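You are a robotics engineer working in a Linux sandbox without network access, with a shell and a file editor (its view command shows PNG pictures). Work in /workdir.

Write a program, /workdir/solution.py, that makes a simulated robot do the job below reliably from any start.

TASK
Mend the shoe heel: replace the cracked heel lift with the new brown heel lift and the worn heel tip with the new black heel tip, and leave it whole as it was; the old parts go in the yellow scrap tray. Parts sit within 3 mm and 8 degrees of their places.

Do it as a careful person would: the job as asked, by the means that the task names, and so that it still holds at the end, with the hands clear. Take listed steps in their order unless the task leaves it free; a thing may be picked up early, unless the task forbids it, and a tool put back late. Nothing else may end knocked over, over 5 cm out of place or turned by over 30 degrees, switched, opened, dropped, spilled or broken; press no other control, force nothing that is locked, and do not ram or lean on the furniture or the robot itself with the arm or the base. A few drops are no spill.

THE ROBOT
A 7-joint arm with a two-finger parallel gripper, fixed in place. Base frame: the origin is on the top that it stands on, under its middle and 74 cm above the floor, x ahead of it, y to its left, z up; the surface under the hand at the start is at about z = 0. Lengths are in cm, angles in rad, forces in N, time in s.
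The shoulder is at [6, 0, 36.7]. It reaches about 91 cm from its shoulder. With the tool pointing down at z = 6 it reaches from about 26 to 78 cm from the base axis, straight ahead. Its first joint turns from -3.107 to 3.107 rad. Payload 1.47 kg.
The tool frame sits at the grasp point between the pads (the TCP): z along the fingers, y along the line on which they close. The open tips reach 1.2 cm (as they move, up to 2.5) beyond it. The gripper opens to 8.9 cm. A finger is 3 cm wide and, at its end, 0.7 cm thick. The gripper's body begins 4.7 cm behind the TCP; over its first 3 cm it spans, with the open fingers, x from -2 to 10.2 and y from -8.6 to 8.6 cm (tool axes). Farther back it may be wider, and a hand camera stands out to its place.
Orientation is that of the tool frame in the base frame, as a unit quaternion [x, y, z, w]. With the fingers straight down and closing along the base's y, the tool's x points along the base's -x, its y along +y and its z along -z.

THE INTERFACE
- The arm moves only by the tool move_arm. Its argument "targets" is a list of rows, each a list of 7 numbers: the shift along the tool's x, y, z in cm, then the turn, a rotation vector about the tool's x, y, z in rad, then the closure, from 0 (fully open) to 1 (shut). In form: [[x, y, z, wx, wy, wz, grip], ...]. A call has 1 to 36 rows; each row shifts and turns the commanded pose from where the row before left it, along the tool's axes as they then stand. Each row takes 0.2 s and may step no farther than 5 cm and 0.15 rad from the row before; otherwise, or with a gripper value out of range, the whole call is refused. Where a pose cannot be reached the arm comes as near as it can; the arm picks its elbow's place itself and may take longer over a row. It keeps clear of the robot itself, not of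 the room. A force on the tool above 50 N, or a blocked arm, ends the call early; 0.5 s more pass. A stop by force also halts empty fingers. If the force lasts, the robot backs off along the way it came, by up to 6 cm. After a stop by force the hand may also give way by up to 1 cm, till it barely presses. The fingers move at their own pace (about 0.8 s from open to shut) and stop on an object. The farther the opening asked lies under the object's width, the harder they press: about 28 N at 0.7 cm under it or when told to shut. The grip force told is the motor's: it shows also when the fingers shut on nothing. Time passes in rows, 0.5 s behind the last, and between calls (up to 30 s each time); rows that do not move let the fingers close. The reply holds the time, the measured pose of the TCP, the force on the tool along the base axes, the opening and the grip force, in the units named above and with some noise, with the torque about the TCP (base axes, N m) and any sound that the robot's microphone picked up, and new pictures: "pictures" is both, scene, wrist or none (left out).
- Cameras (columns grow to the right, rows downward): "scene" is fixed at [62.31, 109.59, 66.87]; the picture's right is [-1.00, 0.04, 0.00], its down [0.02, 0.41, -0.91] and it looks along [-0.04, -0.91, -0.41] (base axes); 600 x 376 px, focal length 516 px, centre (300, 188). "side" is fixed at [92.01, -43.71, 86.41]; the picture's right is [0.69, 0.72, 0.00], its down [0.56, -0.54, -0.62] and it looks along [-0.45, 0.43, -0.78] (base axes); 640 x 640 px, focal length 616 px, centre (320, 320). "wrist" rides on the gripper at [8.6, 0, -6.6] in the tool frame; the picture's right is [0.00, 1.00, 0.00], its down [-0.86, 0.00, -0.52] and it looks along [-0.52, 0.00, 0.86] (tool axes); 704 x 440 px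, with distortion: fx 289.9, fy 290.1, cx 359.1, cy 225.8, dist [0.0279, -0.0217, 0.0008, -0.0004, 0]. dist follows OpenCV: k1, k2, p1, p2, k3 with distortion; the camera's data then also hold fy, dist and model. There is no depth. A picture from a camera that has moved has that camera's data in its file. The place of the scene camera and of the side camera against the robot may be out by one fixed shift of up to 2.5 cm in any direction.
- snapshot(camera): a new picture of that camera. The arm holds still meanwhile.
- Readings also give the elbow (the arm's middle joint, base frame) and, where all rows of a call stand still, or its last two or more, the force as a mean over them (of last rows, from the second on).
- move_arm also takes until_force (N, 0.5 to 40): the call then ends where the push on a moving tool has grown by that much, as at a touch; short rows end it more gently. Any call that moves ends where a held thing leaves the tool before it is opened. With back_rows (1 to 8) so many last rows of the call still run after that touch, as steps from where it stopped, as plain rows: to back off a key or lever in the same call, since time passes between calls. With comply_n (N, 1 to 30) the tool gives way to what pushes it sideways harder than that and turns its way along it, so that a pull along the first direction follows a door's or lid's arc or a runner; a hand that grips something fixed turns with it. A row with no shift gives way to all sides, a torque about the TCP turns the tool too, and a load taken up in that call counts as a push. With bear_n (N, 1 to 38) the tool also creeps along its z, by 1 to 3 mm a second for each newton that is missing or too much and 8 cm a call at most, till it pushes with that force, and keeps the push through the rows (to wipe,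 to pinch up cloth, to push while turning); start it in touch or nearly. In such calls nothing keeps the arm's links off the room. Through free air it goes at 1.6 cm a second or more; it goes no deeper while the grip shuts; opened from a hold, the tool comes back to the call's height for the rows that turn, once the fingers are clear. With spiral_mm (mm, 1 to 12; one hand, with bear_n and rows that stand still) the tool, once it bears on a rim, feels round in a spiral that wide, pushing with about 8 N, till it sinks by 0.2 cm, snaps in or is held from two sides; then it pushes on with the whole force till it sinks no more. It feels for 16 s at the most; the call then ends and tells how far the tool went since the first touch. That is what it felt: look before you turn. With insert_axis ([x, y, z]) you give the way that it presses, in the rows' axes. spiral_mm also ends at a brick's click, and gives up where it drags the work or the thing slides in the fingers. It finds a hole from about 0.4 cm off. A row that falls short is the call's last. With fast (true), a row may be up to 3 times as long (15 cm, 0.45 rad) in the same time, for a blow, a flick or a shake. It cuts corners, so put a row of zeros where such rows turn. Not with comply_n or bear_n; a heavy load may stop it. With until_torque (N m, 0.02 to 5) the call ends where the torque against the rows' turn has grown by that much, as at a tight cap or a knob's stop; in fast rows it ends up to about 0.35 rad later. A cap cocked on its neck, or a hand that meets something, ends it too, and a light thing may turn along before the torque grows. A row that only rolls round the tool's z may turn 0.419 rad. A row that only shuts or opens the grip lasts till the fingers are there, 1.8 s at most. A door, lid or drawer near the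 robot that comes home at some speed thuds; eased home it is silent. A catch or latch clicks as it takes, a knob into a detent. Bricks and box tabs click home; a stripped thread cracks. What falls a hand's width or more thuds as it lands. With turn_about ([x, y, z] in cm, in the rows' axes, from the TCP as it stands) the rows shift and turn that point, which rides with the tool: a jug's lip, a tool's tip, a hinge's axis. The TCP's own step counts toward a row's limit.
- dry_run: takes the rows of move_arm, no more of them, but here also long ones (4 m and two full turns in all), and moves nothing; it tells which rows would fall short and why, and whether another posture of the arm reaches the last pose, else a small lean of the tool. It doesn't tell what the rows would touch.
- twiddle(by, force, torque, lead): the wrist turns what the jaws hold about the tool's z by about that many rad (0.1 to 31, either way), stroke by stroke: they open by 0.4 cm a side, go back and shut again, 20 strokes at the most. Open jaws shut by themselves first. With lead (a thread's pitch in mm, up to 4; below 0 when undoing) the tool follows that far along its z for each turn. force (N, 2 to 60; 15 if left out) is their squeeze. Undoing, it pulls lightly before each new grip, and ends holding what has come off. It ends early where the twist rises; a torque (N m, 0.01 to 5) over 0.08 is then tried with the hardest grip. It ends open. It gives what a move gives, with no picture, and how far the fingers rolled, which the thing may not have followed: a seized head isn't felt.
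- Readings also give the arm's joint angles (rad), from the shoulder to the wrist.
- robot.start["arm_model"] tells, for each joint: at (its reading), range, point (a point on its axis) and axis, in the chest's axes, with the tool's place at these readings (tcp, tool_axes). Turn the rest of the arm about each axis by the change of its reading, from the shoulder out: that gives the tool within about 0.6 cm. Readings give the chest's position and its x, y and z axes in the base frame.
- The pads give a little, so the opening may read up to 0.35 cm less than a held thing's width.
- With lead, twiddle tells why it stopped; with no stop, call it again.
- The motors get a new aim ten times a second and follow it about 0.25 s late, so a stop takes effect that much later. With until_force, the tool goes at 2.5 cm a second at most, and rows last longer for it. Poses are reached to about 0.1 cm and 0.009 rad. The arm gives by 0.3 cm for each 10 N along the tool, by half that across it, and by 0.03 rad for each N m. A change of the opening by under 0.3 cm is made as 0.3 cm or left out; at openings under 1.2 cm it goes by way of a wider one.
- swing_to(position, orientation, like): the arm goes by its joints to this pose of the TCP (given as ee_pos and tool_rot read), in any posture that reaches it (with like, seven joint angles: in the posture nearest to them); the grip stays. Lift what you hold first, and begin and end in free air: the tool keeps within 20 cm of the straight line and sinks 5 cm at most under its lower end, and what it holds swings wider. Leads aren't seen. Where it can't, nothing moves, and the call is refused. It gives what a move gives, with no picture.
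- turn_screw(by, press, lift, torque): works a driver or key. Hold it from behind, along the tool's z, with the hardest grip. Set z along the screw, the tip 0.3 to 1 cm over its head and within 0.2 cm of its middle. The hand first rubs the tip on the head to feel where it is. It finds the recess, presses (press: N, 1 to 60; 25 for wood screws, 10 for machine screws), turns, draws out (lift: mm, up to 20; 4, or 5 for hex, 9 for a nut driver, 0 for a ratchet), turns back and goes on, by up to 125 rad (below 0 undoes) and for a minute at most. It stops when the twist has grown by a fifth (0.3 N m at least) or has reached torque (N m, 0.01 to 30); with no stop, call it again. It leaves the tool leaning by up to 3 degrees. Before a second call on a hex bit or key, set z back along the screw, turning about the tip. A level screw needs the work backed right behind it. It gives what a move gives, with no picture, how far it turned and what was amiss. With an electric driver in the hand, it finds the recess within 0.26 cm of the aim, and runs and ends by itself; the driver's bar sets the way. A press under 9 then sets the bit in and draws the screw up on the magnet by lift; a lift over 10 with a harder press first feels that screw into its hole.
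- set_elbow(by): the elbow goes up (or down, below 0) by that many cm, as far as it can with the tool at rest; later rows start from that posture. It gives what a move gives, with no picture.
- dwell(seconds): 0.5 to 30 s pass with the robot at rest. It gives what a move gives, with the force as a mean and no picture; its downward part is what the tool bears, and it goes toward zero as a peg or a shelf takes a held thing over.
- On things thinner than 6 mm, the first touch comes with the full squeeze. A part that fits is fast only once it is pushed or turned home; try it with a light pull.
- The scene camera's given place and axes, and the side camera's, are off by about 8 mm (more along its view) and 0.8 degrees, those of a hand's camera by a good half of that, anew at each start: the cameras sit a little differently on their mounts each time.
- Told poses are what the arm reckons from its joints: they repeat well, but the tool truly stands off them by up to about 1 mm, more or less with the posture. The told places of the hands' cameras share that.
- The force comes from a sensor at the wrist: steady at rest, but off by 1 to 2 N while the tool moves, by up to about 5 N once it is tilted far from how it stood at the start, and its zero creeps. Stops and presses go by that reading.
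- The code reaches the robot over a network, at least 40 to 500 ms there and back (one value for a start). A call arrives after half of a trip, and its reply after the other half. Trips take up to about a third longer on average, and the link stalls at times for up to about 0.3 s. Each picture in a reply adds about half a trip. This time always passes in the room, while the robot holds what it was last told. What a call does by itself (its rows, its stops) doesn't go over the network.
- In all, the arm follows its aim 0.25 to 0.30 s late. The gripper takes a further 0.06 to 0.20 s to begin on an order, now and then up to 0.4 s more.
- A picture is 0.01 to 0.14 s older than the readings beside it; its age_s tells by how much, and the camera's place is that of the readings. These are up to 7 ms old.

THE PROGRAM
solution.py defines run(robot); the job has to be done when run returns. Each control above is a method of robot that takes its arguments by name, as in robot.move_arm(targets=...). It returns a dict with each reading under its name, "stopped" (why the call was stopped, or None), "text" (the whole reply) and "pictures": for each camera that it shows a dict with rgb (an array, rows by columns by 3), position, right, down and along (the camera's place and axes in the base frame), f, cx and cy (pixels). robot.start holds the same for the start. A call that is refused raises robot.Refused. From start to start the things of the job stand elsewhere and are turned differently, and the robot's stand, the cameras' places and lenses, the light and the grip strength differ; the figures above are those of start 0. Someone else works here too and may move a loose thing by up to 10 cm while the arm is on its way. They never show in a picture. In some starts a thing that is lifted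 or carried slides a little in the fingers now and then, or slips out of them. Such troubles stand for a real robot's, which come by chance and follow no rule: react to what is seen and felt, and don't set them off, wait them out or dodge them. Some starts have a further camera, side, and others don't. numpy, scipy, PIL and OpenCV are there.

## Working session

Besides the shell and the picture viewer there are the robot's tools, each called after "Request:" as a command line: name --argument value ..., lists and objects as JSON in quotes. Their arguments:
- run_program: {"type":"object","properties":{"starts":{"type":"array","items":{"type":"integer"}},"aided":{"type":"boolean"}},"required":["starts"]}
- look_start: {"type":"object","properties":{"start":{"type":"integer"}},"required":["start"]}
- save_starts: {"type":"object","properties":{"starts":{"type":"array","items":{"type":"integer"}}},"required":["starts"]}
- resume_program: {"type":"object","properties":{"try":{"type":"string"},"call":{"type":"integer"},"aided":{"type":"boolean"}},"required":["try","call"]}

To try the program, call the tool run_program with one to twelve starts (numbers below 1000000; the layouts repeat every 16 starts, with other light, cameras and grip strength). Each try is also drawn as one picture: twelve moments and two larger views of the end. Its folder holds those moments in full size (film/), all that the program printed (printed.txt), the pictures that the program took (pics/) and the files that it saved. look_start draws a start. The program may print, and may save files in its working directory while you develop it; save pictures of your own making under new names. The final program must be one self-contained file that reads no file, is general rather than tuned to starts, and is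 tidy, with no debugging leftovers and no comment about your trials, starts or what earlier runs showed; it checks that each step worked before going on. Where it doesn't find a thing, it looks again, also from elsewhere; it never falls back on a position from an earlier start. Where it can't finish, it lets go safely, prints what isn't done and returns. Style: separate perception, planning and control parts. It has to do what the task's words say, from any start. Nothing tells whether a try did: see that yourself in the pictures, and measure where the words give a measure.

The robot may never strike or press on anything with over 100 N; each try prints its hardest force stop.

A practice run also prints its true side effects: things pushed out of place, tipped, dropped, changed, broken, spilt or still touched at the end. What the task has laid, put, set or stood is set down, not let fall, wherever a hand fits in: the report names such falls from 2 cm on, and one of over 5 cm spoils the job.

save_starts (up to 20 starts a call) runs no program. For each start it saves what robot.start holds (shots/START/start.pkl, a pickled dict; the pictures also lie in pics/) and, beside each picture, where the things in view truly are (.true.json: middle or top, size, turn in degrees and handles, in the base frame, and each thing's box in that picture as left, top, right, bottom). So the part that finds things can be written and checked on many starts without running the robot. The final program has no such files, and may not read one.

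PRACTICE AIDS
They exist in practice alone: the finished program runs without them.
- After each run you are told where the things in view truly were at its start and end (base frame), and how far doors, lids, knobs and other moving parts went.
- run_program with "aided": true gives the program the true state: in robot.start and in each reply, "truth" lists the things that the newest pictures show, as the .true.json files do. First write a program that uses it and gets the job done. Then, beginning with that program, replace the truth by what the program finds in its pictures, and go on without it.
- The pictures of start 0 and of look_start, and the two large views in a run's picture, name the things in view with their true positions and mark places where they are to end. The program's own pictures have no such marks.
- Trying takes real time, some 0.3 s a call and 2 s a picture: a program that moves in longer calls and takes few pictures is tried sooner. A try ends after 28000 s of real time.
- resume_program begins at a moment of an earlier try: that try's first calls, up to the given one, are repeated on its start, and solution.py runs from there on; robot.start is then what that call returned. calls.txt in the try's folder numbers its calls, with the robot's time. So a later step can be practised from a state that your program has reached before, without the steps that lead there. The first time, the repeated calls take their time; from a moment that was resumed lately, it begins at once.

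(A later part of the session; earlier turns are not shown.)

Request:
run_program --starts '[8,9,10,11,12,13,14,15]' --aided true

```text
start 8: the program ran to its end; ended at 46 s after 29 calls; force stops 0; side effects: none; picture: runs/012_start8/film.png
truly, at the start (base frame, cm): beige heel lift middle [42.0, -43.9, 10.1], turned 90.0 degrees; brown heel lift middle [48.7, -40.6, 0.5], turned -62.0 degrees; cream heel lift middle [42.0, -43.9, 11.9], turned 90.0 degrees; black heel tip middle [50.2, -29.1, 0.5], turned -48.0 degrees; cracked heel lift middle [42.0, -43.9, 11.0], turned 90.0 degrees; worn heel tip middle [42.0, -43.9, 12.8], turned 90.0 degrees; heel scrap top [29.1, -29.4, 0.4], turned 92.0 degrees; yellow scrap tray middle [29.1, -29.4, 1.3], turned 92.0 degrees
truly, at the end (base frame, cm): beige heel lift middle [42.0, -43.9, 10.1], turned 90.0 degrees; brown heel lift middle [48.7, -40.6, 0.5], turned -62.0 degrees; cream heel lift middle [42.0, -43.9, 11.9], turned 90.0 degrees; black heel tip middle [50.2, -29.1, 0.5], turned -48.0 degrees; cracked heel lift middle [42.0, -43.9, 11.0], turned 90.0 degrees; worn heel tip middle [42.0, -43.9, 12.8], turned 90.0 degrees; heel scrap top [29.1, -29.4, 0.4], turned 92.0 degrees; yellow scrap tray middle [29.1, -29.4, 1.3], turned 92.0 degrees
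ok [-0.672  0.394  0.058  1.974 -0.033  0.775 -1.663] None

start 9: the program ran to its end; ended at 52 s after 29 calls; force stops 0; side effects: none; picture: runs/012_start9/film.png
truly, at the start (base frame, cm): beige heel lift middle [57.2, -12.0, 10.1], turned 135.0 degrees; brown heel lift middle [57.1, -1.1, 0.5], turned 165.0 degrees; cream heel lift middle [57.2, -12.0, 11.9], turned 135.0 degrees; black heel tip middle [45.3, 10.8, 0.5], turned -1.0 degrees; cracked heel lift middle [57.2, -12.0, 11.0], turned 135.0 degrees; worn heel tip middle [57.2, -12.0, 12.8], turned 135.0 degrees; heel scrap top [41.2, -8.6, 0.4], turned 147.0 degrees; leaflet middle [35.6, -38.2, 13.3], turned 141.0 degrees; yellow scrap tray middle [41.2, -8.6, 1.3], turned 147.0 degrees
truly, at the end (base frame, cm): beige heel lift middle [57.2, -12.0, 10.1], turned 135.0 degrees; brown heel lift middle [57.1, -1.1, 0.5], turned 165.0 degrees; cream heel lift middle [57.2, -12.0, 11.9], turned 135.0 degrees; black heel tip middle [45.3, 10.8, 0.5], turned -1.0 degrees; cracked heel lift middle [57.2, -12.0, 11.0], turned 135.0 degrees; worn heel tip middle [57.2, -12.0, 12.8], turned 135.0 degrees; heel scrap top [41.2, -8.6, 0.4], turned 147.0 degrees; yellow scrap tray middle [41.2, -8.6, 1.3], turned 147.0 degrees
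ok [-0.073  0.063  0.295  2.445 -0.024  0.635 -1.813] None

start 10: the program ran to its end; ended at 52 s after 29 calls; force stops 0; side effects: none; picture: runs/012_start10/film.png
truly, at the start (base frame, cm): beige heel lift middle [53.7, -8.4, 10.1], turned 135.0 degrees; brown heel lift middle [53.4, 2.6, 0.5], turned 29.0 degrees; cream heel lift middle [53.7, -8.4, 11.9], turned 135.0 degrees; black heel tip middle [40.7, 13.0, 0.5], turned 1.0 degrees; cracked heel lift middle [53.7, -8.4, 11.0], turned 135.0 degrees; worn heel tip middle [53.7, -8.4, 12.8], turned 135.0 degrees; heel scrap top [37.1, -5.7, 0.4], turned 109.0 degrees; yellow scrap tray middle [37.1, -5.7, 1.3], turned 109.0 degrees; leaflet middle [29.8, -36.4, 13.3], turned 150.0 degrees
truly, at the end (base frame, cm): beige heel lift middle [53.7, -8.4, 10.1], turned 135.0 degrees; brown heel lift middle [53.4, 2.6, 0.5], turned 29.0 degrees; cream heel lift middle [53.7, -8.4, 11.9], turned 135.0 degrees; black heel tip middle [40.7, 13.0, 0.5], turned 1.0 degrees; cracked heel lift middle [53.7, -8.4, 11.0], turned 135.0 degrees; worn heel tip middle [53.7, -8.4, 12.8], turned 135.0 degrees; heel scrap top [37.1, -5.7, 0.4], turned 109.0 degrees; yellow scrap tray middle [37.1, -5.7, 1.3], turned 109.0 degrees
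ok [ 0.117 -0.054  0.192  2.58   0.01   0.614 -1.819] None

start 11: the program ran to its end; ended at 56 s after 29 calls; force stops 0; side effects: none; picture: runs/012_start11/film.png
truly, at the start (base frame, cm): beige heel lift middle [67.8, -1.3, 10.1], turned 135.0 degrees; brown heel lift middle [66.5, 11.7, 0.5], turned 52.0 degrees; cream heel lift middle [67.8, -1.3, 11.9], turned 135.0 degrees; black heel tip middle [44.5, 17.0, 0.5], turned 27.0 degrees; cracked heel lift middle [67.8, -1.3, 11.0], turned 135.0 degrees; worn heel tip middle [67.8, -1.4, 12.8], turned 135.0 degrees; heel scrap top [47.6, 3.1, 0.4], turned 135.0 degrees; leaflet middle [55.1, -32.4, 13.3], turned 141.0 degrees; yellow scrap tray middle [47.6, 3.1, 1.3], turned 135.0 degrees
truly, at the end (base frame, cm): beige heel lift middle [67.8, -1.3, 10.1], turned 135.0 degrees; brown heel lift middle [66.5, 11.7, 0.5], turned 52.0 degrees; cream heel lift middle [67.8, -1.3, 11.9], turned 135.0 degrees; black heel tip middle [44.5, 17.0, 0.5], turned 27.0 degrees; cracked heel lift middle [67.8, -1.3, 11.0], turned 135.0 degrees; worn heel tip middle [67.8, -1.4, 12.8], turned 135.0 degrees; heel scrap top [47.6, 3.1, 0.4], turned 135.0 degrees; yellow scrap tray middle [47.6, 3.1, 1.3], turned 135.0 degrees
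ok [-0.951  0.508  1.342  2.334 -0.707  0.817 -1.59 ] None

start 12: the program ran to its end; ended at 50 s after 29 calls; force stops 0; side effects: none; picture: runs/012_start12/film.png
truly, at the start (base frame, cm): beige heel lift middle [71.3, -4.9, 10.1], turned 135.0 degrees; brown heel lift middle [59.5, 17.5, 0.5], turned -77.0 degrees; cream heel lift middle [71.4, -4.9, 11.9], turned 135.0 degrees; black heel tip middle [63.6, -18.9, 0.5], turned 114.0 degrees; cracked heel lift middle [71.3, -4.9, 11.0], turned 135.0 degrees; worn heel tip middle [71.4, -4.9, 12.8], turned 135.0 degrees; heel scrap top [53.7, 0.8, 0.4], turned 147.0 degrees; leaflet middle [36.4, -23.0, 13.3], turned 124.0 degrees
truly, at the end (base frame, cm): beige heel lift middle [71.3, -4.9, 10.1], turned 135.0 degrees; brown heel lift middle [59.5, 17.5, 0.5], turned -77.0 degrees; cream heel lift middle [71.4, -4.9, 11.9], turned 135.0 degrees; black heel tip middle [63.6, -18.9, 0.5], turned 114.0 degrees; cracked heel lift middle [71.3, -4.9, 11.0], turned 135.0 degrees; worn heel tip middle [71.4, -4.9, 12.8], turned 135.0 degrees; heel scrap top [53.7, 0.8, 0.4], turned 147.0 degrees; yellow scrap tray middle [53.7, 0.8, 1.3], turned 147.0 degrees; leaflet middle [36.4, -23.0, 13.3], turned 124.0 degrees
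ok [-0.112  0.646 -0.213  1.587  0.159  0.929  1.696] None

start 13: the program ran to its end; ended at 55 s after 29 calls; force stops 0; side effects: none; picture: runs/012_start13/film.png
truly, at the start (base frame, cm): beige heel lift middle [64.3, -4.9, 10.1], turned 135.0 degrees; brown heel lift middle [40.7, 7.1, 0.5], turned 109.0 degrees; cream heel lift middle [64.3, -4.9, 11.9], turned 135.0 degrees; black heel tip middle [60.5, 4.4, 0.5], turned 115.0 degrees; cracked heel lift middle [64.3, -4.9, 11.0], turned 135.0 degrees; worn heel tip middle [64.3, -4.9, 12.8], turned 135.0 degrees; heel scrap top [49.4, -7.2, 0.4], turned 119.0 degrees; yellow scrap tray middle [49.4, -7.2, 1.3], turned 119.0 degrees
truly, at the end (base frame, cm): beige heel lift middle [64.3, -4.9, 10.1], turned 135.0 degrees; brown heel lift middle [40.7, 7.1, 0.5], turned 109.0 degrees; cream heel lift middle [64.3, -4.9, 11.9], turned 135.0 degrees; black heel tip middle [60.5, 4.4, 0.5], turned 115.0 degrees; cracked heel lift middle [64.3, -4.9, 11.0], turned 135.0 degrees; worn heel tip middle [64.3, -4.9, 12.8], turned 135.0 degrees; heel scrap top [49.4, -7.2, 0.4], turned 119.0 degrees; yellow scrap tray middle [49.4, -7.2, 1.3], turned 119.0 degrees; leaflet middle [40.7, -36.0, 13.3], turned 151.0 degrees
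ok [ 0.136  0.459 -0.099  1.873  0.063  0.815 -1.958] None

start 14: the program ran to its end; ended at 55 s after 29 calls; force stops 0; side effects: none; picture: runs/012_start14/film.png
truly, at the start (base frame, cm): beige heel lift middle [67.8, -1.3, 10.1], turned 135.0 degrees; brown heel lift middle [77.8, 3.5, 0.5], turned -120.0 degrees; cream heel lift middle [67.8, -1.3, 11.9], turned 135.0 degrees; black heel tip middle [45.5, 19.7, 0.5], turned 69.0 degrees; cracked heel lift middle [67.8, -1.3, 11.0], turned 135.0 degrees; worn heel tip middle [67.8, -1.4, 12.8], turned 135.0 degrees; heel scrap top [56.5, -0.8, 0.4], turned 172.0 degrees; leaflet middle [41.3, -23.3, 13.3], turned 123.0 degrees
truly, at the end (base frame, cm): beige heel lift middle [67.8, -1.3, 10.1], turned 135.0 degrees; brown heel lift middle [77.8, 3.5, 0.5], turned -120.0 degrees; cream heel lift middle [67.8, -1.3, 11.9], turned 135.0 degrees; black heel tip middle [45.5, 19.7, 0.5], turned 69.0 degrees; cracked heel lift middle [67.8, -1.3, 11.0], turned 135.0 degrees; worn heel tip middle [67.8, -1.4, 12.8], turned 135.0 degrees; heel scrap top [56.5, -0.8, 0.4], turned 172.0 degrees; yellow scrap tray middle [56.5, -0.8, 1.3], turned 172.0 degrees; leaflet middle [41.3, -23.3, 13.3], turned 123.0 degrees
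ok [-0.539  0.286  0.963  2.299 -0.361  0.709 -1.698] None

start 15: the program ran to its end; ended at 45 s after 29 calls; force stops 0; side effects: none; picture: runs/012_start15/film.png
truly, at the start (base frame, cm): beige heel lift middle [58.9, 17.0, 10.1], turned 180.0 degrees; brown heel lift middle [71.8, 24.7, 0.5], turned 91.0 degrees; cream heel lift middle [58.9, 17.0, 11.9], turned 180.0 degrees; black heel tip middle [52.6, 25.1, 0.5], turned -6.0 degrees; cracked heel lift middle [58.9, 17.0, 11.0], turned 180.0 degrees; worn heel tip middle [58.9, 17.0, 12.8], turned 180.0 degrees; heel scrap top [42.8, 7.8, 0.4], turned 161.0 degrees; yellow scrap tray middle [42.8, 7.8, 1.3], turned 161.0 degrees
truly, at the end (base frame, cm): beige heel lift middle [58.9, 17.0, 10.1], turned 180.0 degrees; brown heel lift middle [71.8, 24.7, 0.5], turned 91.0 degrees; cream heel lift middle [58.9, 17.0, 11.9], turned 180.0 degrees; black heel tip middle [52.6, 25.1, 0.5], turned -6.0 degrees; cracked heel lift middle [58.9, 17.0, 11.0], turned 180.0 degrees; worn heel tip middle [58.9, 17.0, 12.8], turned 180.0 degrees; heel scrap top [42.8, 7.8, 0.4], turned 161.0 degrees; yellow scrap tray middle [42.8, 7.8, 1.3], turned 161.0 degrees
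ok [-0.014  0.452  0.511  1.96  -0.305  0.805 -1.567] None
```

```bash
cd /workdir; ls runs; df -h /workdir | tail -1
```

```text
002_start0
003_start0
004_start0
005_start0
006_start0
007_start0
008_start0
009_start0
010_start0
011_start0
011_start1
011_start2
011_start3
011_start4
011_start5
011_start6
011_start7
012_start10
012_start11
012_start12
012_start13
012_start14
012_start15
012_start8
012_start9
/dev/vda        252G  2.0G   80G   3% /
```

```bash
cd /workdir; cat > dev/data.py <<'EOF'
import pickle,glob,json,numpy as np
def load(i):
    return pickle.load(open(glob.glob(f'/workdir/runs/01[12]_start{i}/log.pkl')[0],'rb'))
def truth(i):
    T={}
    for f in glob.glob(f'/workdir/shots/{i%16}/pics/*.true.json'):
        for t in json.load(open(f))['things']: T[t['name']]=t
    for tag,_,r in load(i):
        for t in r.get('truth',[]): T[t['name']]=t
    return T
def grid(ims,cols,sc=1.0):
    import cv2
    ims=[cv2.resize(np.ascontiguousarray(i),None,fx=sc,fy=sc,interpolation=cv2.INTER_AREA if sc<1 else cv2.INTER_CUBIC) for i in ims]
    H=max(i.shape[0] for i in ims);W=max(i.shape[1] for i in ims)
    ims=[cv2.copyMakeBorder(i,0,H-i.shape[0],0,W-i.shape[1],cv2.BORDER_CONSTANT) for i in ims]
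    while len(ims)%cols: ims.append(np.zeros_like(ims[0]))
    return np.vstack([np.hstack(ims[r:r+cols]) for r in range(0,len(ims),cols)])
def show(ims,cols,sc=1.0,name='a'):
    import cv2
    cv2.imwrite(f'/workdir/view/{name}.png',grid(ims,cols,sc)[...,::-1])
EOF
python3 - <<'EOF'
import sys; sys.path.insert(0,'dev')
from data import *
ims=[]
for i in (2,7,8,11,14,15):
    ims+=[r['pictures']['wrist']['rgb'] for t,_,r in load(i) if t=='survey']
show(ims,4,0.62)
ims=[]
for i in (1,5,7,12,14,15):
    ims+=[r['pictures']['wrist']['rgb'][80:380,210:510] for t,_,r in load(i) if t in('heel','around')]
show(ims,6,0.95,'b')
EOF
```

```text
(no output)
```

View /workdir/view/a.png

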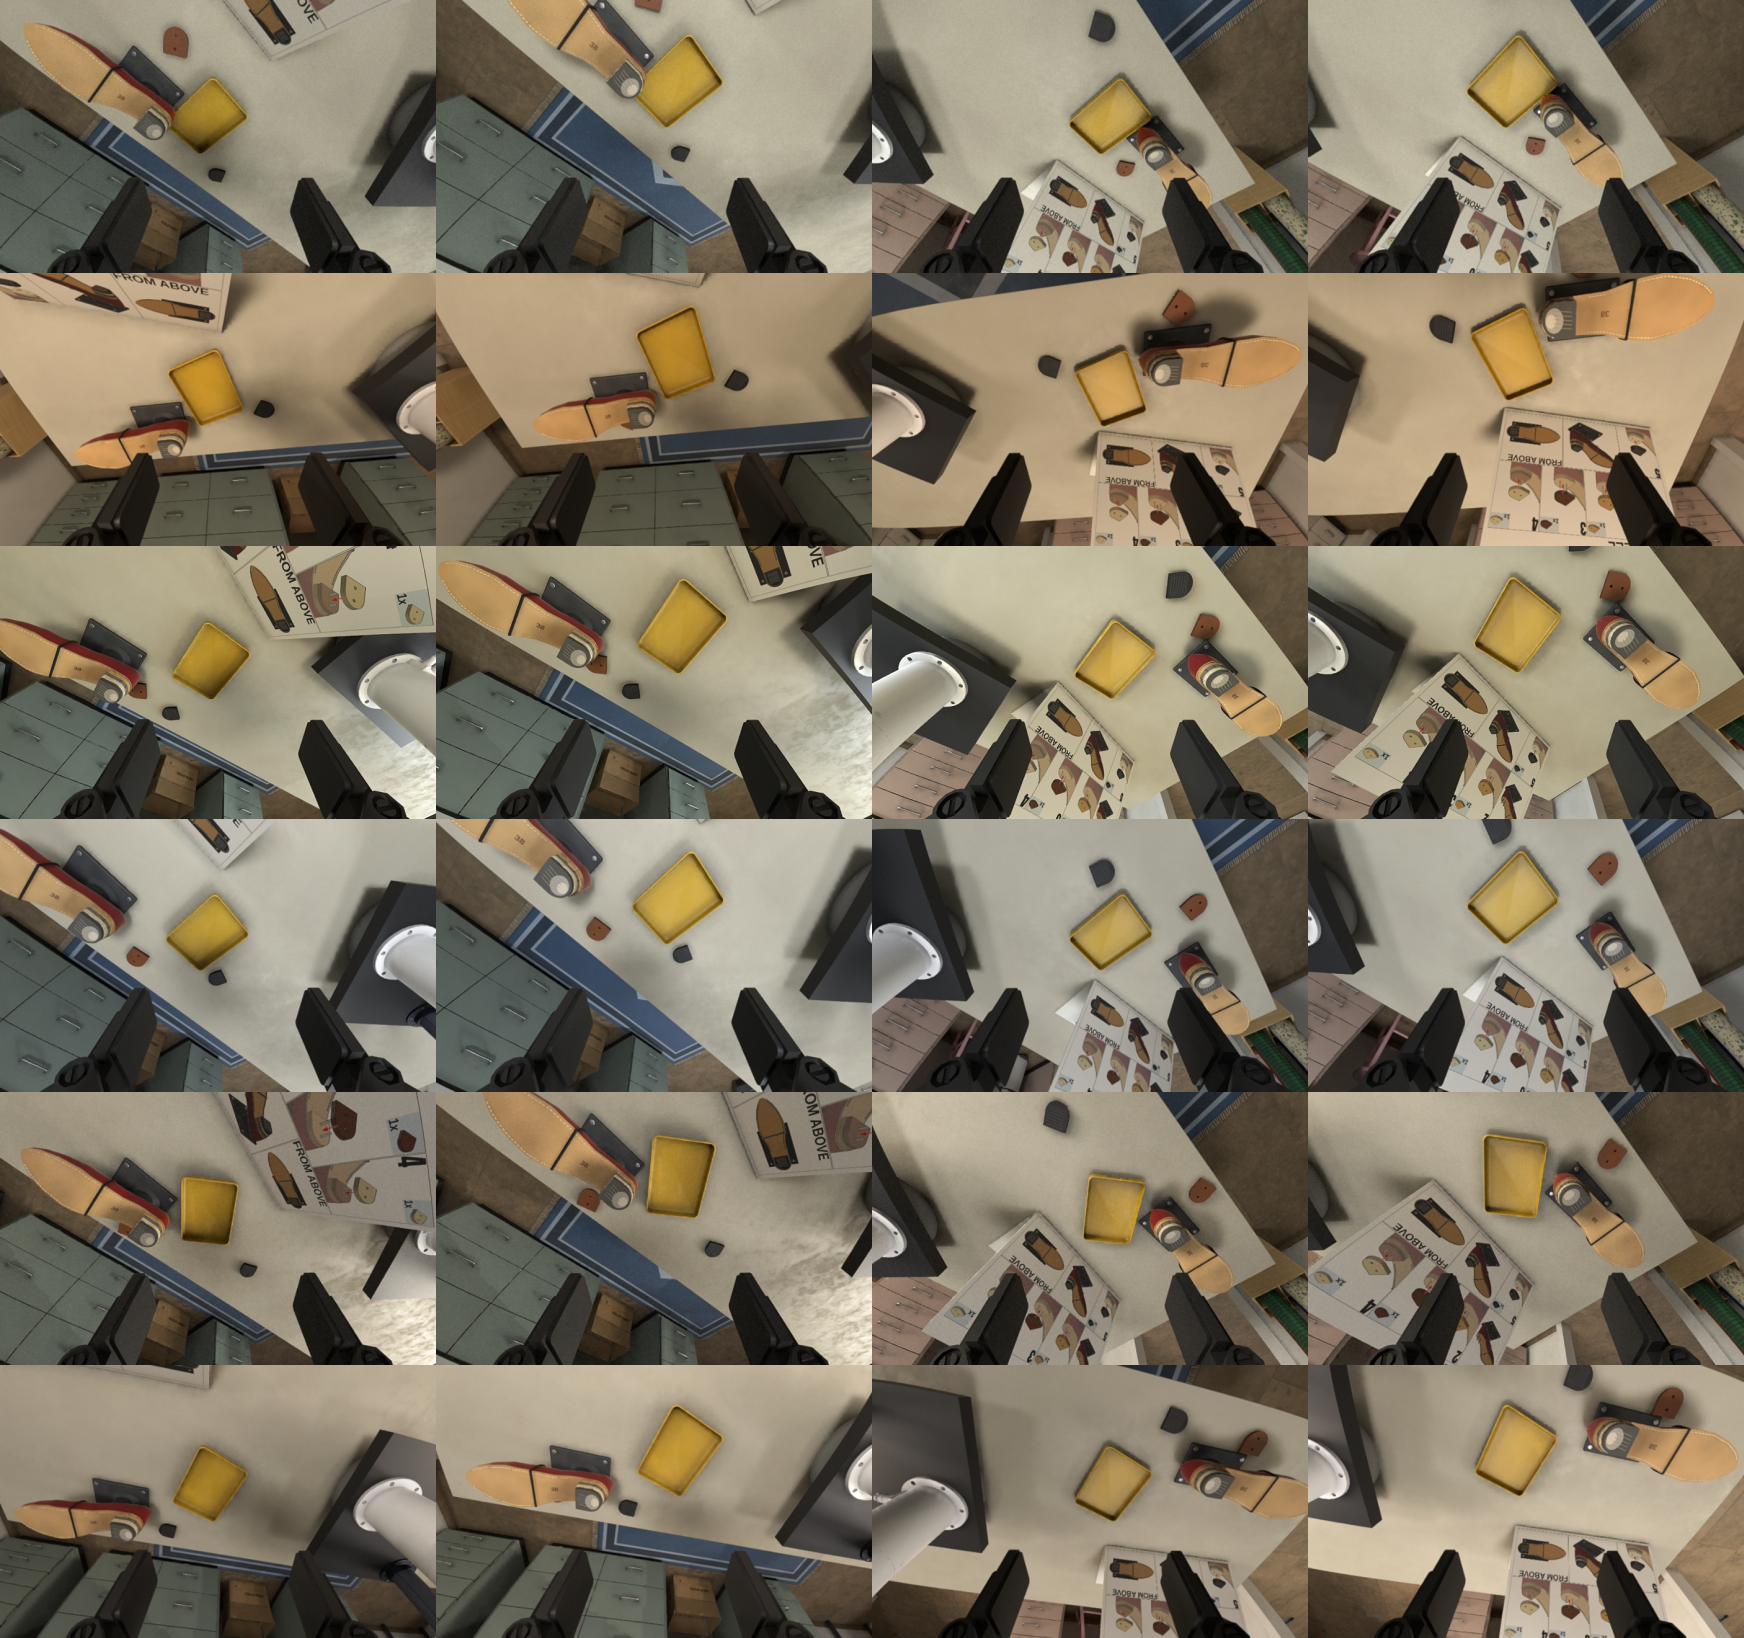

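View /workdir/view/b.png

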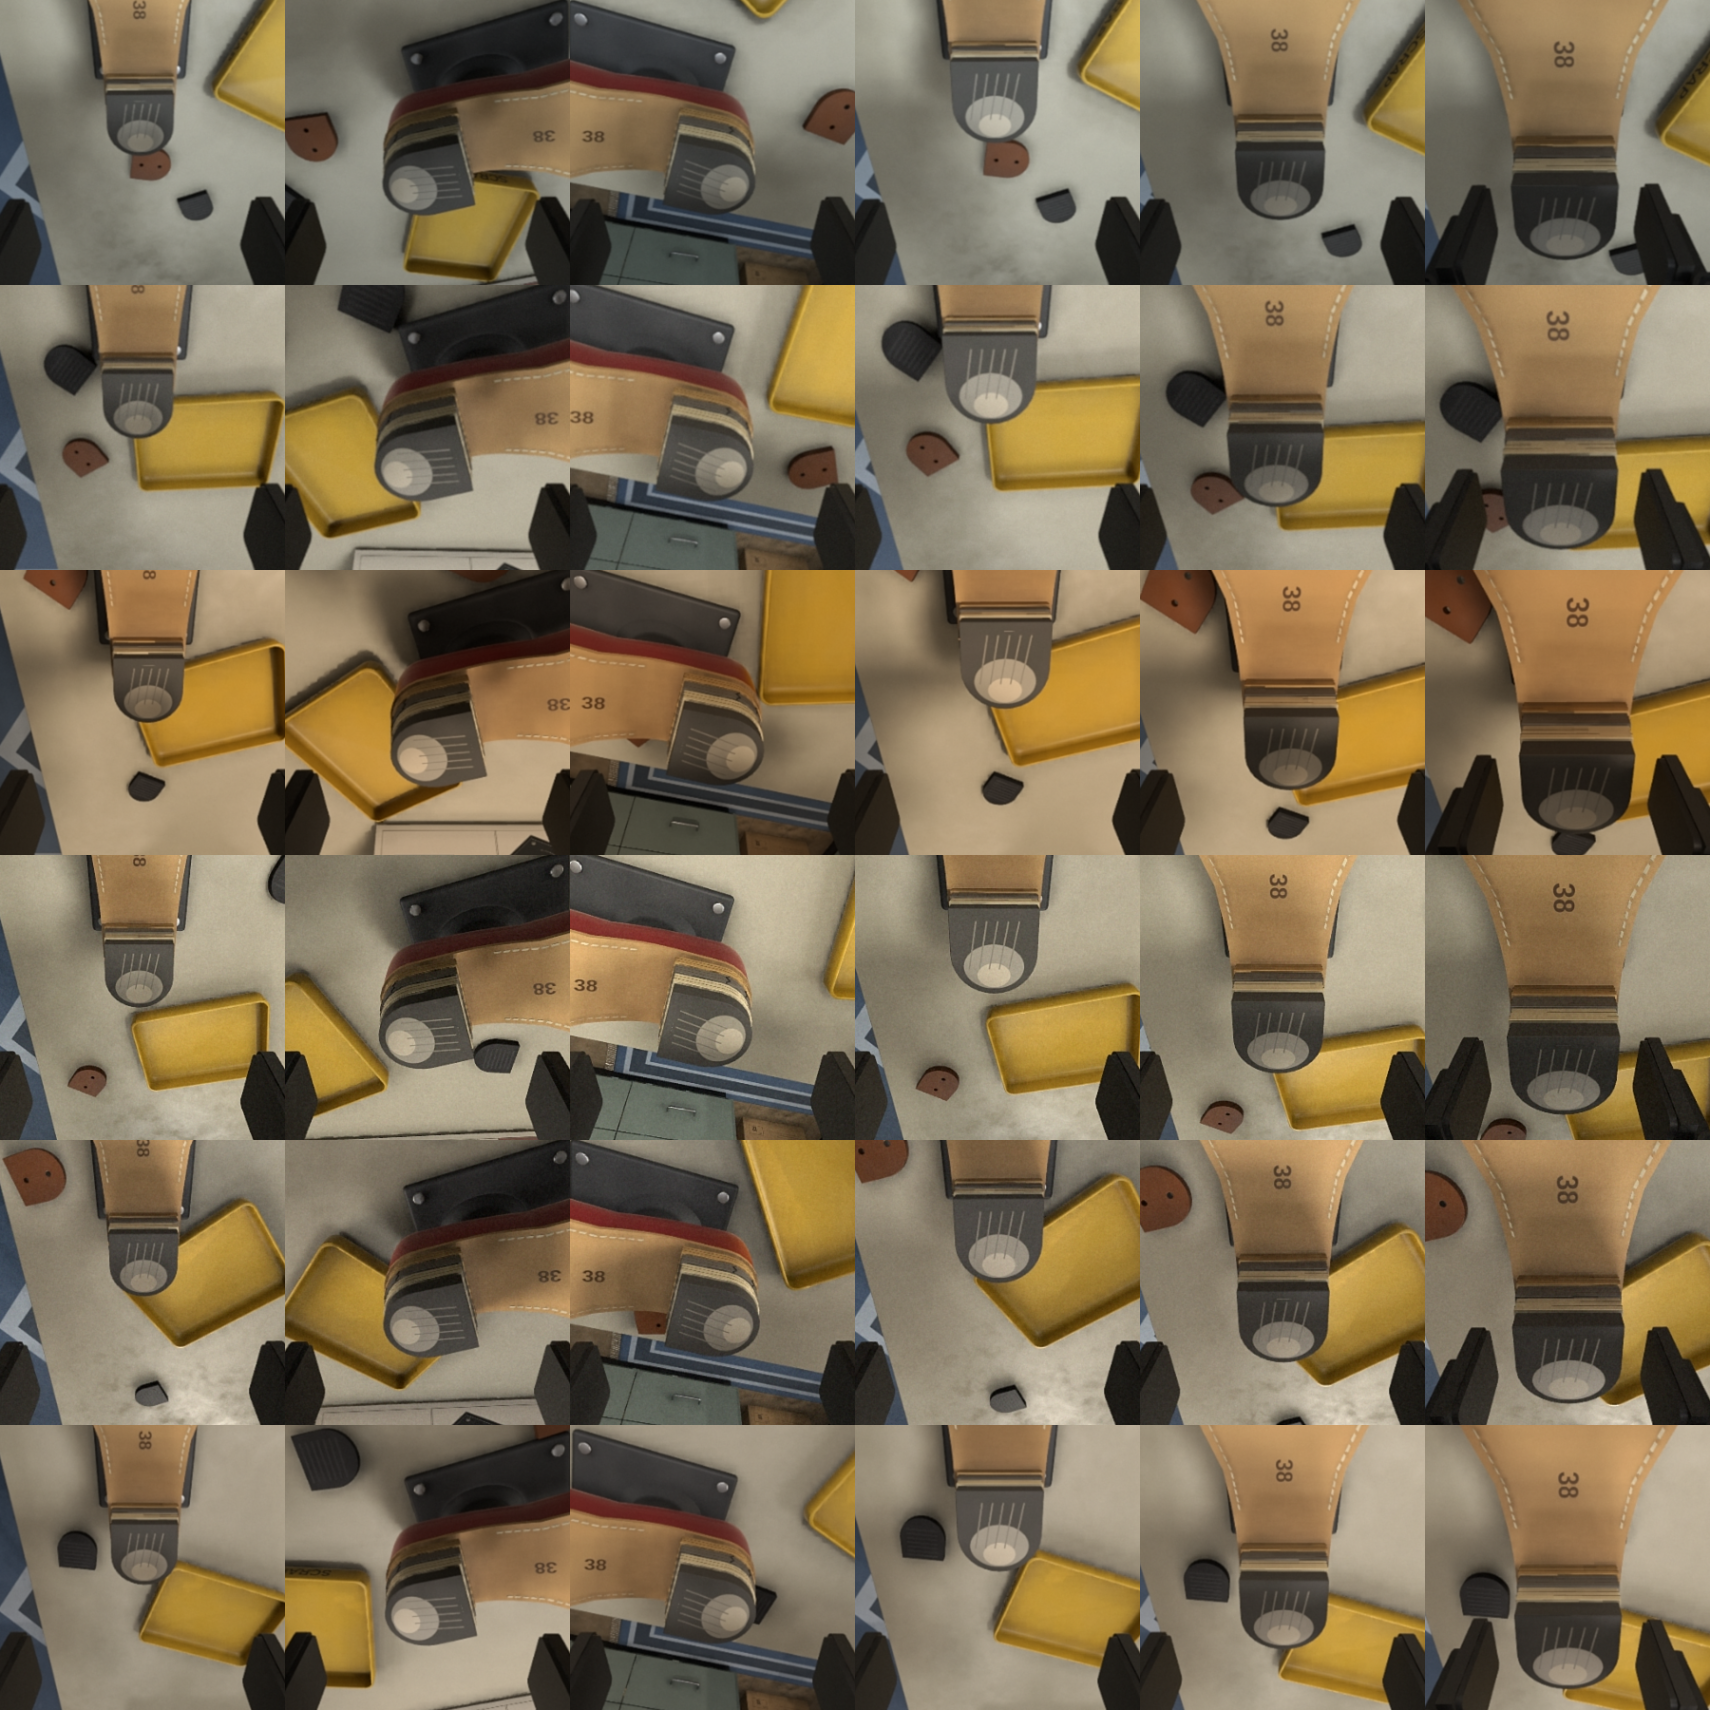

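```bash
cd /workdir; ls; ls dev runs | head -100; cat dev/lib0.py; cat dev/ex9.py; cat dev/cam.py dev/data.py
```

```text
dev
pics
runs
shots
solution.py
start0
view
dev:
cam.py
crop.py
data.py
ex1.py
ex2.py
ex3.py
ex4.py
ex5.py
ex6.py
ex7.py
ex8.py
ex9.py
lib0.py
mont.py

runs:
002_start0
003_start0
004_start0
005_start0
006_start0
007_start0
008_start0
009_start0
010_start0
011_start0
011_start1
011_start2
011_start3
011_start4
011_start5
011_start6
011_start7
012_start10
012_start11
012_start12
012_start13
012_start14
012_start15
012_start8
012_start9
import numpy as np, cv2, pickle, time
from scipy.spatial.transform import Rotation as Rot

def wrap(a): return (a+np.pi)%(2*np.pi)-np.pi
def down(yaw):
    """tool pointing down; the tool's x (camera side) points along yaw"""
    c,s=np.cos(yaw),np.sin(yaw)
    return np.array([[c,s,0],[s,-c,0],[0,0,-1.0]])
def unit(yaw): return np.array([np.cos(yaw),np.sin(yaw),0.0])
def G(w): return float(np.clip(1-w/8.9,0,1))

class Arm:
    def __init__(s,robot,grip=0.0):
        s.robot=robot; s.take(robot.start); s.grip=grip; s.log=[]; s.cp=s.p.copy(); s.cR=s.R.copy()
    def take(s,r):
        s.r=r; s.p=np.array(r['ee_pos'],float); s.R=Rot.from_quat(r['tool_rot']).as_matrix(); s.q=np.array(r['joint angles']); return r
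    @property
    def yaw(s): return np.arctan2(s.cR[1,0],s.cR[0,0])
    def rows(s,p,yaw,grip,step=4.0,turn=0.14):
        y0=s.yaw
        az0=np.arctan2(s.p[1],s.p[0]-6); az=np.arctan2(p[1],p[0]-6)
        r0=s.q[6]+wrap(az0-y0-s.q[6]); r1=wrap(az-yaw)
        dy=(az-az0)-(r1-r0)
        n=max(1,int(np.ceil(max(np.linalg.norm(p-s.cp)/step,abs(dy)/turn)-1e-6)))
        out=[];Rk=s.cR
        for k in range(n):
            Rn=down(y0+dy*(k+1)/n)
            out.append(list(Rk.T@(p-s.cp)/n)+list(Rot.from_matrix(Rk.T@Rn).as_rotvec())+[grip]); Rk=Rn
        return [[float(v) for v in r] for r in out]
    def send(s,rows,**kw):
        p0=s.cp.copy()
        r=s.take(s.robot.move_arm(targets=[[float(v) for v in x] for x in rows],**kw)); s.grip=rows[-1][6]
        for x in rows:
            s.cp=s.cp+s.cR@np.array(x[:3]); s.cR=s.cR@Rot.from_rotvec(x[3:6]).as_matrix()
        if r['stopped'] or 'bear_n' in kw:
            d=s.cp-p0; L=np.linalg.norm(d)
            if L>1e-6 and 'bear_n' not in kw and 'on the row' in r['stopped']: s.cp=p0+d/L*((s.p-p0)@d/L)
            else: s.cp=s.p.copy()
        if np.linalg.norm(r['wrist_force'])<2.5:
            e=s.p-s.cp; s.cp+=e-np.clip(e,-0.09,0.09)
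            e=Rot.from_matrix(s.R@s.cR.T).as_rotvec(); s.cR=Rot.from_rotvec(e-np.clip(e,-0.006,0.006)).as_matrix()@s.cR
        return r
    def go(s,p,yaw=None,grip=None,step=4.0,settle=1,tag='go',**kw):
        yaw=s.yaw if yaw is None else yaw
        if grip is not None: s.grip=grip
        p=np.array(p,float)
        rows=s.rows(p,yaw,s.grip,step)+[[0]*6+[s.grip]]*settle
        while rows:
            r=s.send(rows[:36],**kw); rows=rows[36:]
            if r['stopped']: break
        s.show(tag,p,down(yaw)); return r
    def z(s,z,**kw): return s.go([s.cp[0],s.cp[1],z],**kw)
    def do(s,rows,tag='do',**kw):
        r=s.send(rows,**kw); s.show(tag); return r
    def jaws(s,w): return s.do([[0]*6+[G(w)]]*2,'jaws')
    def show(s,tag,p=None,R=None):
        r=s.r
        e='' if p is None else 'err %s rot %s'%(np.round(s.p-p,2),np.round(Rot.from_matrix(s.R@R.T).as_rotvec(),3))
        print(tag,'t',r['time'],'p',s.p,e,'F',r['wrist_force'],'M',r['moment'],'open',r['opening'],r['gripper_force'],'stop',r['stopped'] and r['stopped'][:90],[l for l in r['text'].split('\n') if 'sound' in l or 'micro' in l or 'heard' in l])
    def snap(s,tag,cam='wrist'):
        r=s.robot.snapshot(camera=cam); s.log.append((tag,s.r,r)); 
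        if 'truth' in r: s.T={t['name']:t for t in r['truth']}
        return r
    def save(s,name='log.pkl'): pickle.dump(s.log,open(name,'wb'))
    def tr(s,*names):
        for n in names:
            for k,t in s.T.items():
                if k.startswith(n): print('   truth',k,t['centre'],t['yaw'],t['tilt'])
def run(robot):
    a=Arm(robot); a.show=lambda *x,**k:None
    a.log.append(('start',robot.start,robot.start))
    T={t['name']:t for t in robot.start['truth']}
    tr=np.array([*T['heel scrap']['top'][:2],0]); az=np.arctan2(tr[1],tr[0]-6); up=np.array([0,0,1.])
    a.z(max(36,a.p[2]))
    for side in (1,-1):
        y=az-side*np.pi/2
        for d,r in ((10,-4),(2,4)):
            a.go(tr+d*unit(y)+r*unit(az)+36*up,y); a.snap('survey')
    h=np.array([*T['worn heel tip']['centre'][:2],0]); Y=np.radians(T['worn heel tip']['yaw'])+np.pi
    a.go(h+31*up,Y); a.z(23); a.snap('heel')
    for dy,back,z in ((1.3,1,18),(-1.3,1,18),(0,-3,20),(0,0.7,17.5)):
        a.go(h+back*unit(Y+dy)+z*up,Y+dy); a.snap('heel')
    a.jaws(6.4); a.z(14.9,step=1); a.snap('around'); a.z(20); a.jaws(8.9)
    for n in ('brown heel lift','black heel tip'):
        c=np.array([*T[n]['centre'][:2],0]); d=c-h; 
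        y=np.arctan2(d[1],d[0]); p=c-2*unit(y); r=np.hypot(p[0]-6,p[1])
        if r>70: p=np.array([6,0,0])+(p-[6,0,0])*70/r
        a.go(p+18*up,y); a.snap(n)
    a.save()
    print('ok',a.q,a.r['stopped'])
import numpy as np, cv2, json, pickle
class Cam:
    def __init__(s,d,rgb=None):
        s.rgb=d.get('rgb',rgb); s.p=np.array(d['position'],float); s.R=np.c_[d['right'],d['down'],d['along']]
        s.K=np.array([[d['f'],0,d['cx']],[0,d.get('fy',d['f']),d['cy']],[0,0,1.]]); s.dist=np.array(d.get('dist',np.zeros(5)),float)
    @staticmethod
    def load(f):
        return Cam(json.load(open(f.replace('.png','.json'))),cv2.imread(f)[...,::-1].copy())
    def proj(s,P):
        Q=(np.asarray(P,float).reshape(-1,3)-s.p)@s.R
        return cv2.projectPoints(Q,np.zeros(3),np.zeros(3),s.K,s.dist)[0].reshape(-1,2)
    def ray(s,uv):
        n=cv2.undistortPoints(np.array(uv,float).reshape(-1,1,2),s.K,s.dist).reshape(-1,2)
        d=np.c_[n,np.ones(len(n))]@s.R.T; return d/np.linalg.norm(d,axis=1,keepdims=True)
    def onz(s,uv,z):
        d=s.ray(uv); return s.p+d*((z-s.p[2])/d[:,2:3])
def tri(obs):
    A=np.zeros((3,3));b=np.zeros(3)
    for c,uv in obs:
        d=c.ray(uv)[0];M=np.eye(3)-np.outer(d,d);A+=M;b+=M@c.p
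    X=np.linalg.solve(A,b); return X,[np.round(c.proj(X)[0]-uv,1) for c,uv in obs]
import pickle,glob,json,numpy as np
def load(i):
    return pickle.load(open(glob.glob(f'/workdir/runs/01[12]_start{i}/log.pkl')[0],'rb'))
def truth(i):
    T={}
    for f in glob.glob(f'/workdir/shots/{i%16}/pics/*.true.json'):
        for t in json.load(open(f))['things']: T[t['name']]=t
    for tag,_,r in load(i):
        for t in r.get('truth',[]): T[t['name']]=t
    return T
def grid(ims,cols,sc=1.0):
    import cv2
    ims=[cv2.resize(np.ascontiguousarray(i),None,fx=sc,fy=sc,interpolation=cv2.INTER_AREA if sc<1 else cv2.INTER_CUBIC) for i in ims]
    H=max(i.shape[0] for i in ims);W=max(i.shape[1] for i in ims)
    ims=[cv2.copyMakeBorder(i,0,H-i.shape[0],0,W-i.shape[1],cv2.BORDER_CONSTANT) for i in ims]
    while len(ims)%cols: ims.append(np.zeros_like(ims[0]))
    return np.vstack([np.hstack(ims[r:r+cols]) for r in range(0,len(ims),cols)])
def show(ims,cols,sc=1.0,name='a'):
    import cv2
    cv2.imwrite(f'/workdir/view/{name}.png',grid(ims,cols,sc)[...,::-1])
```

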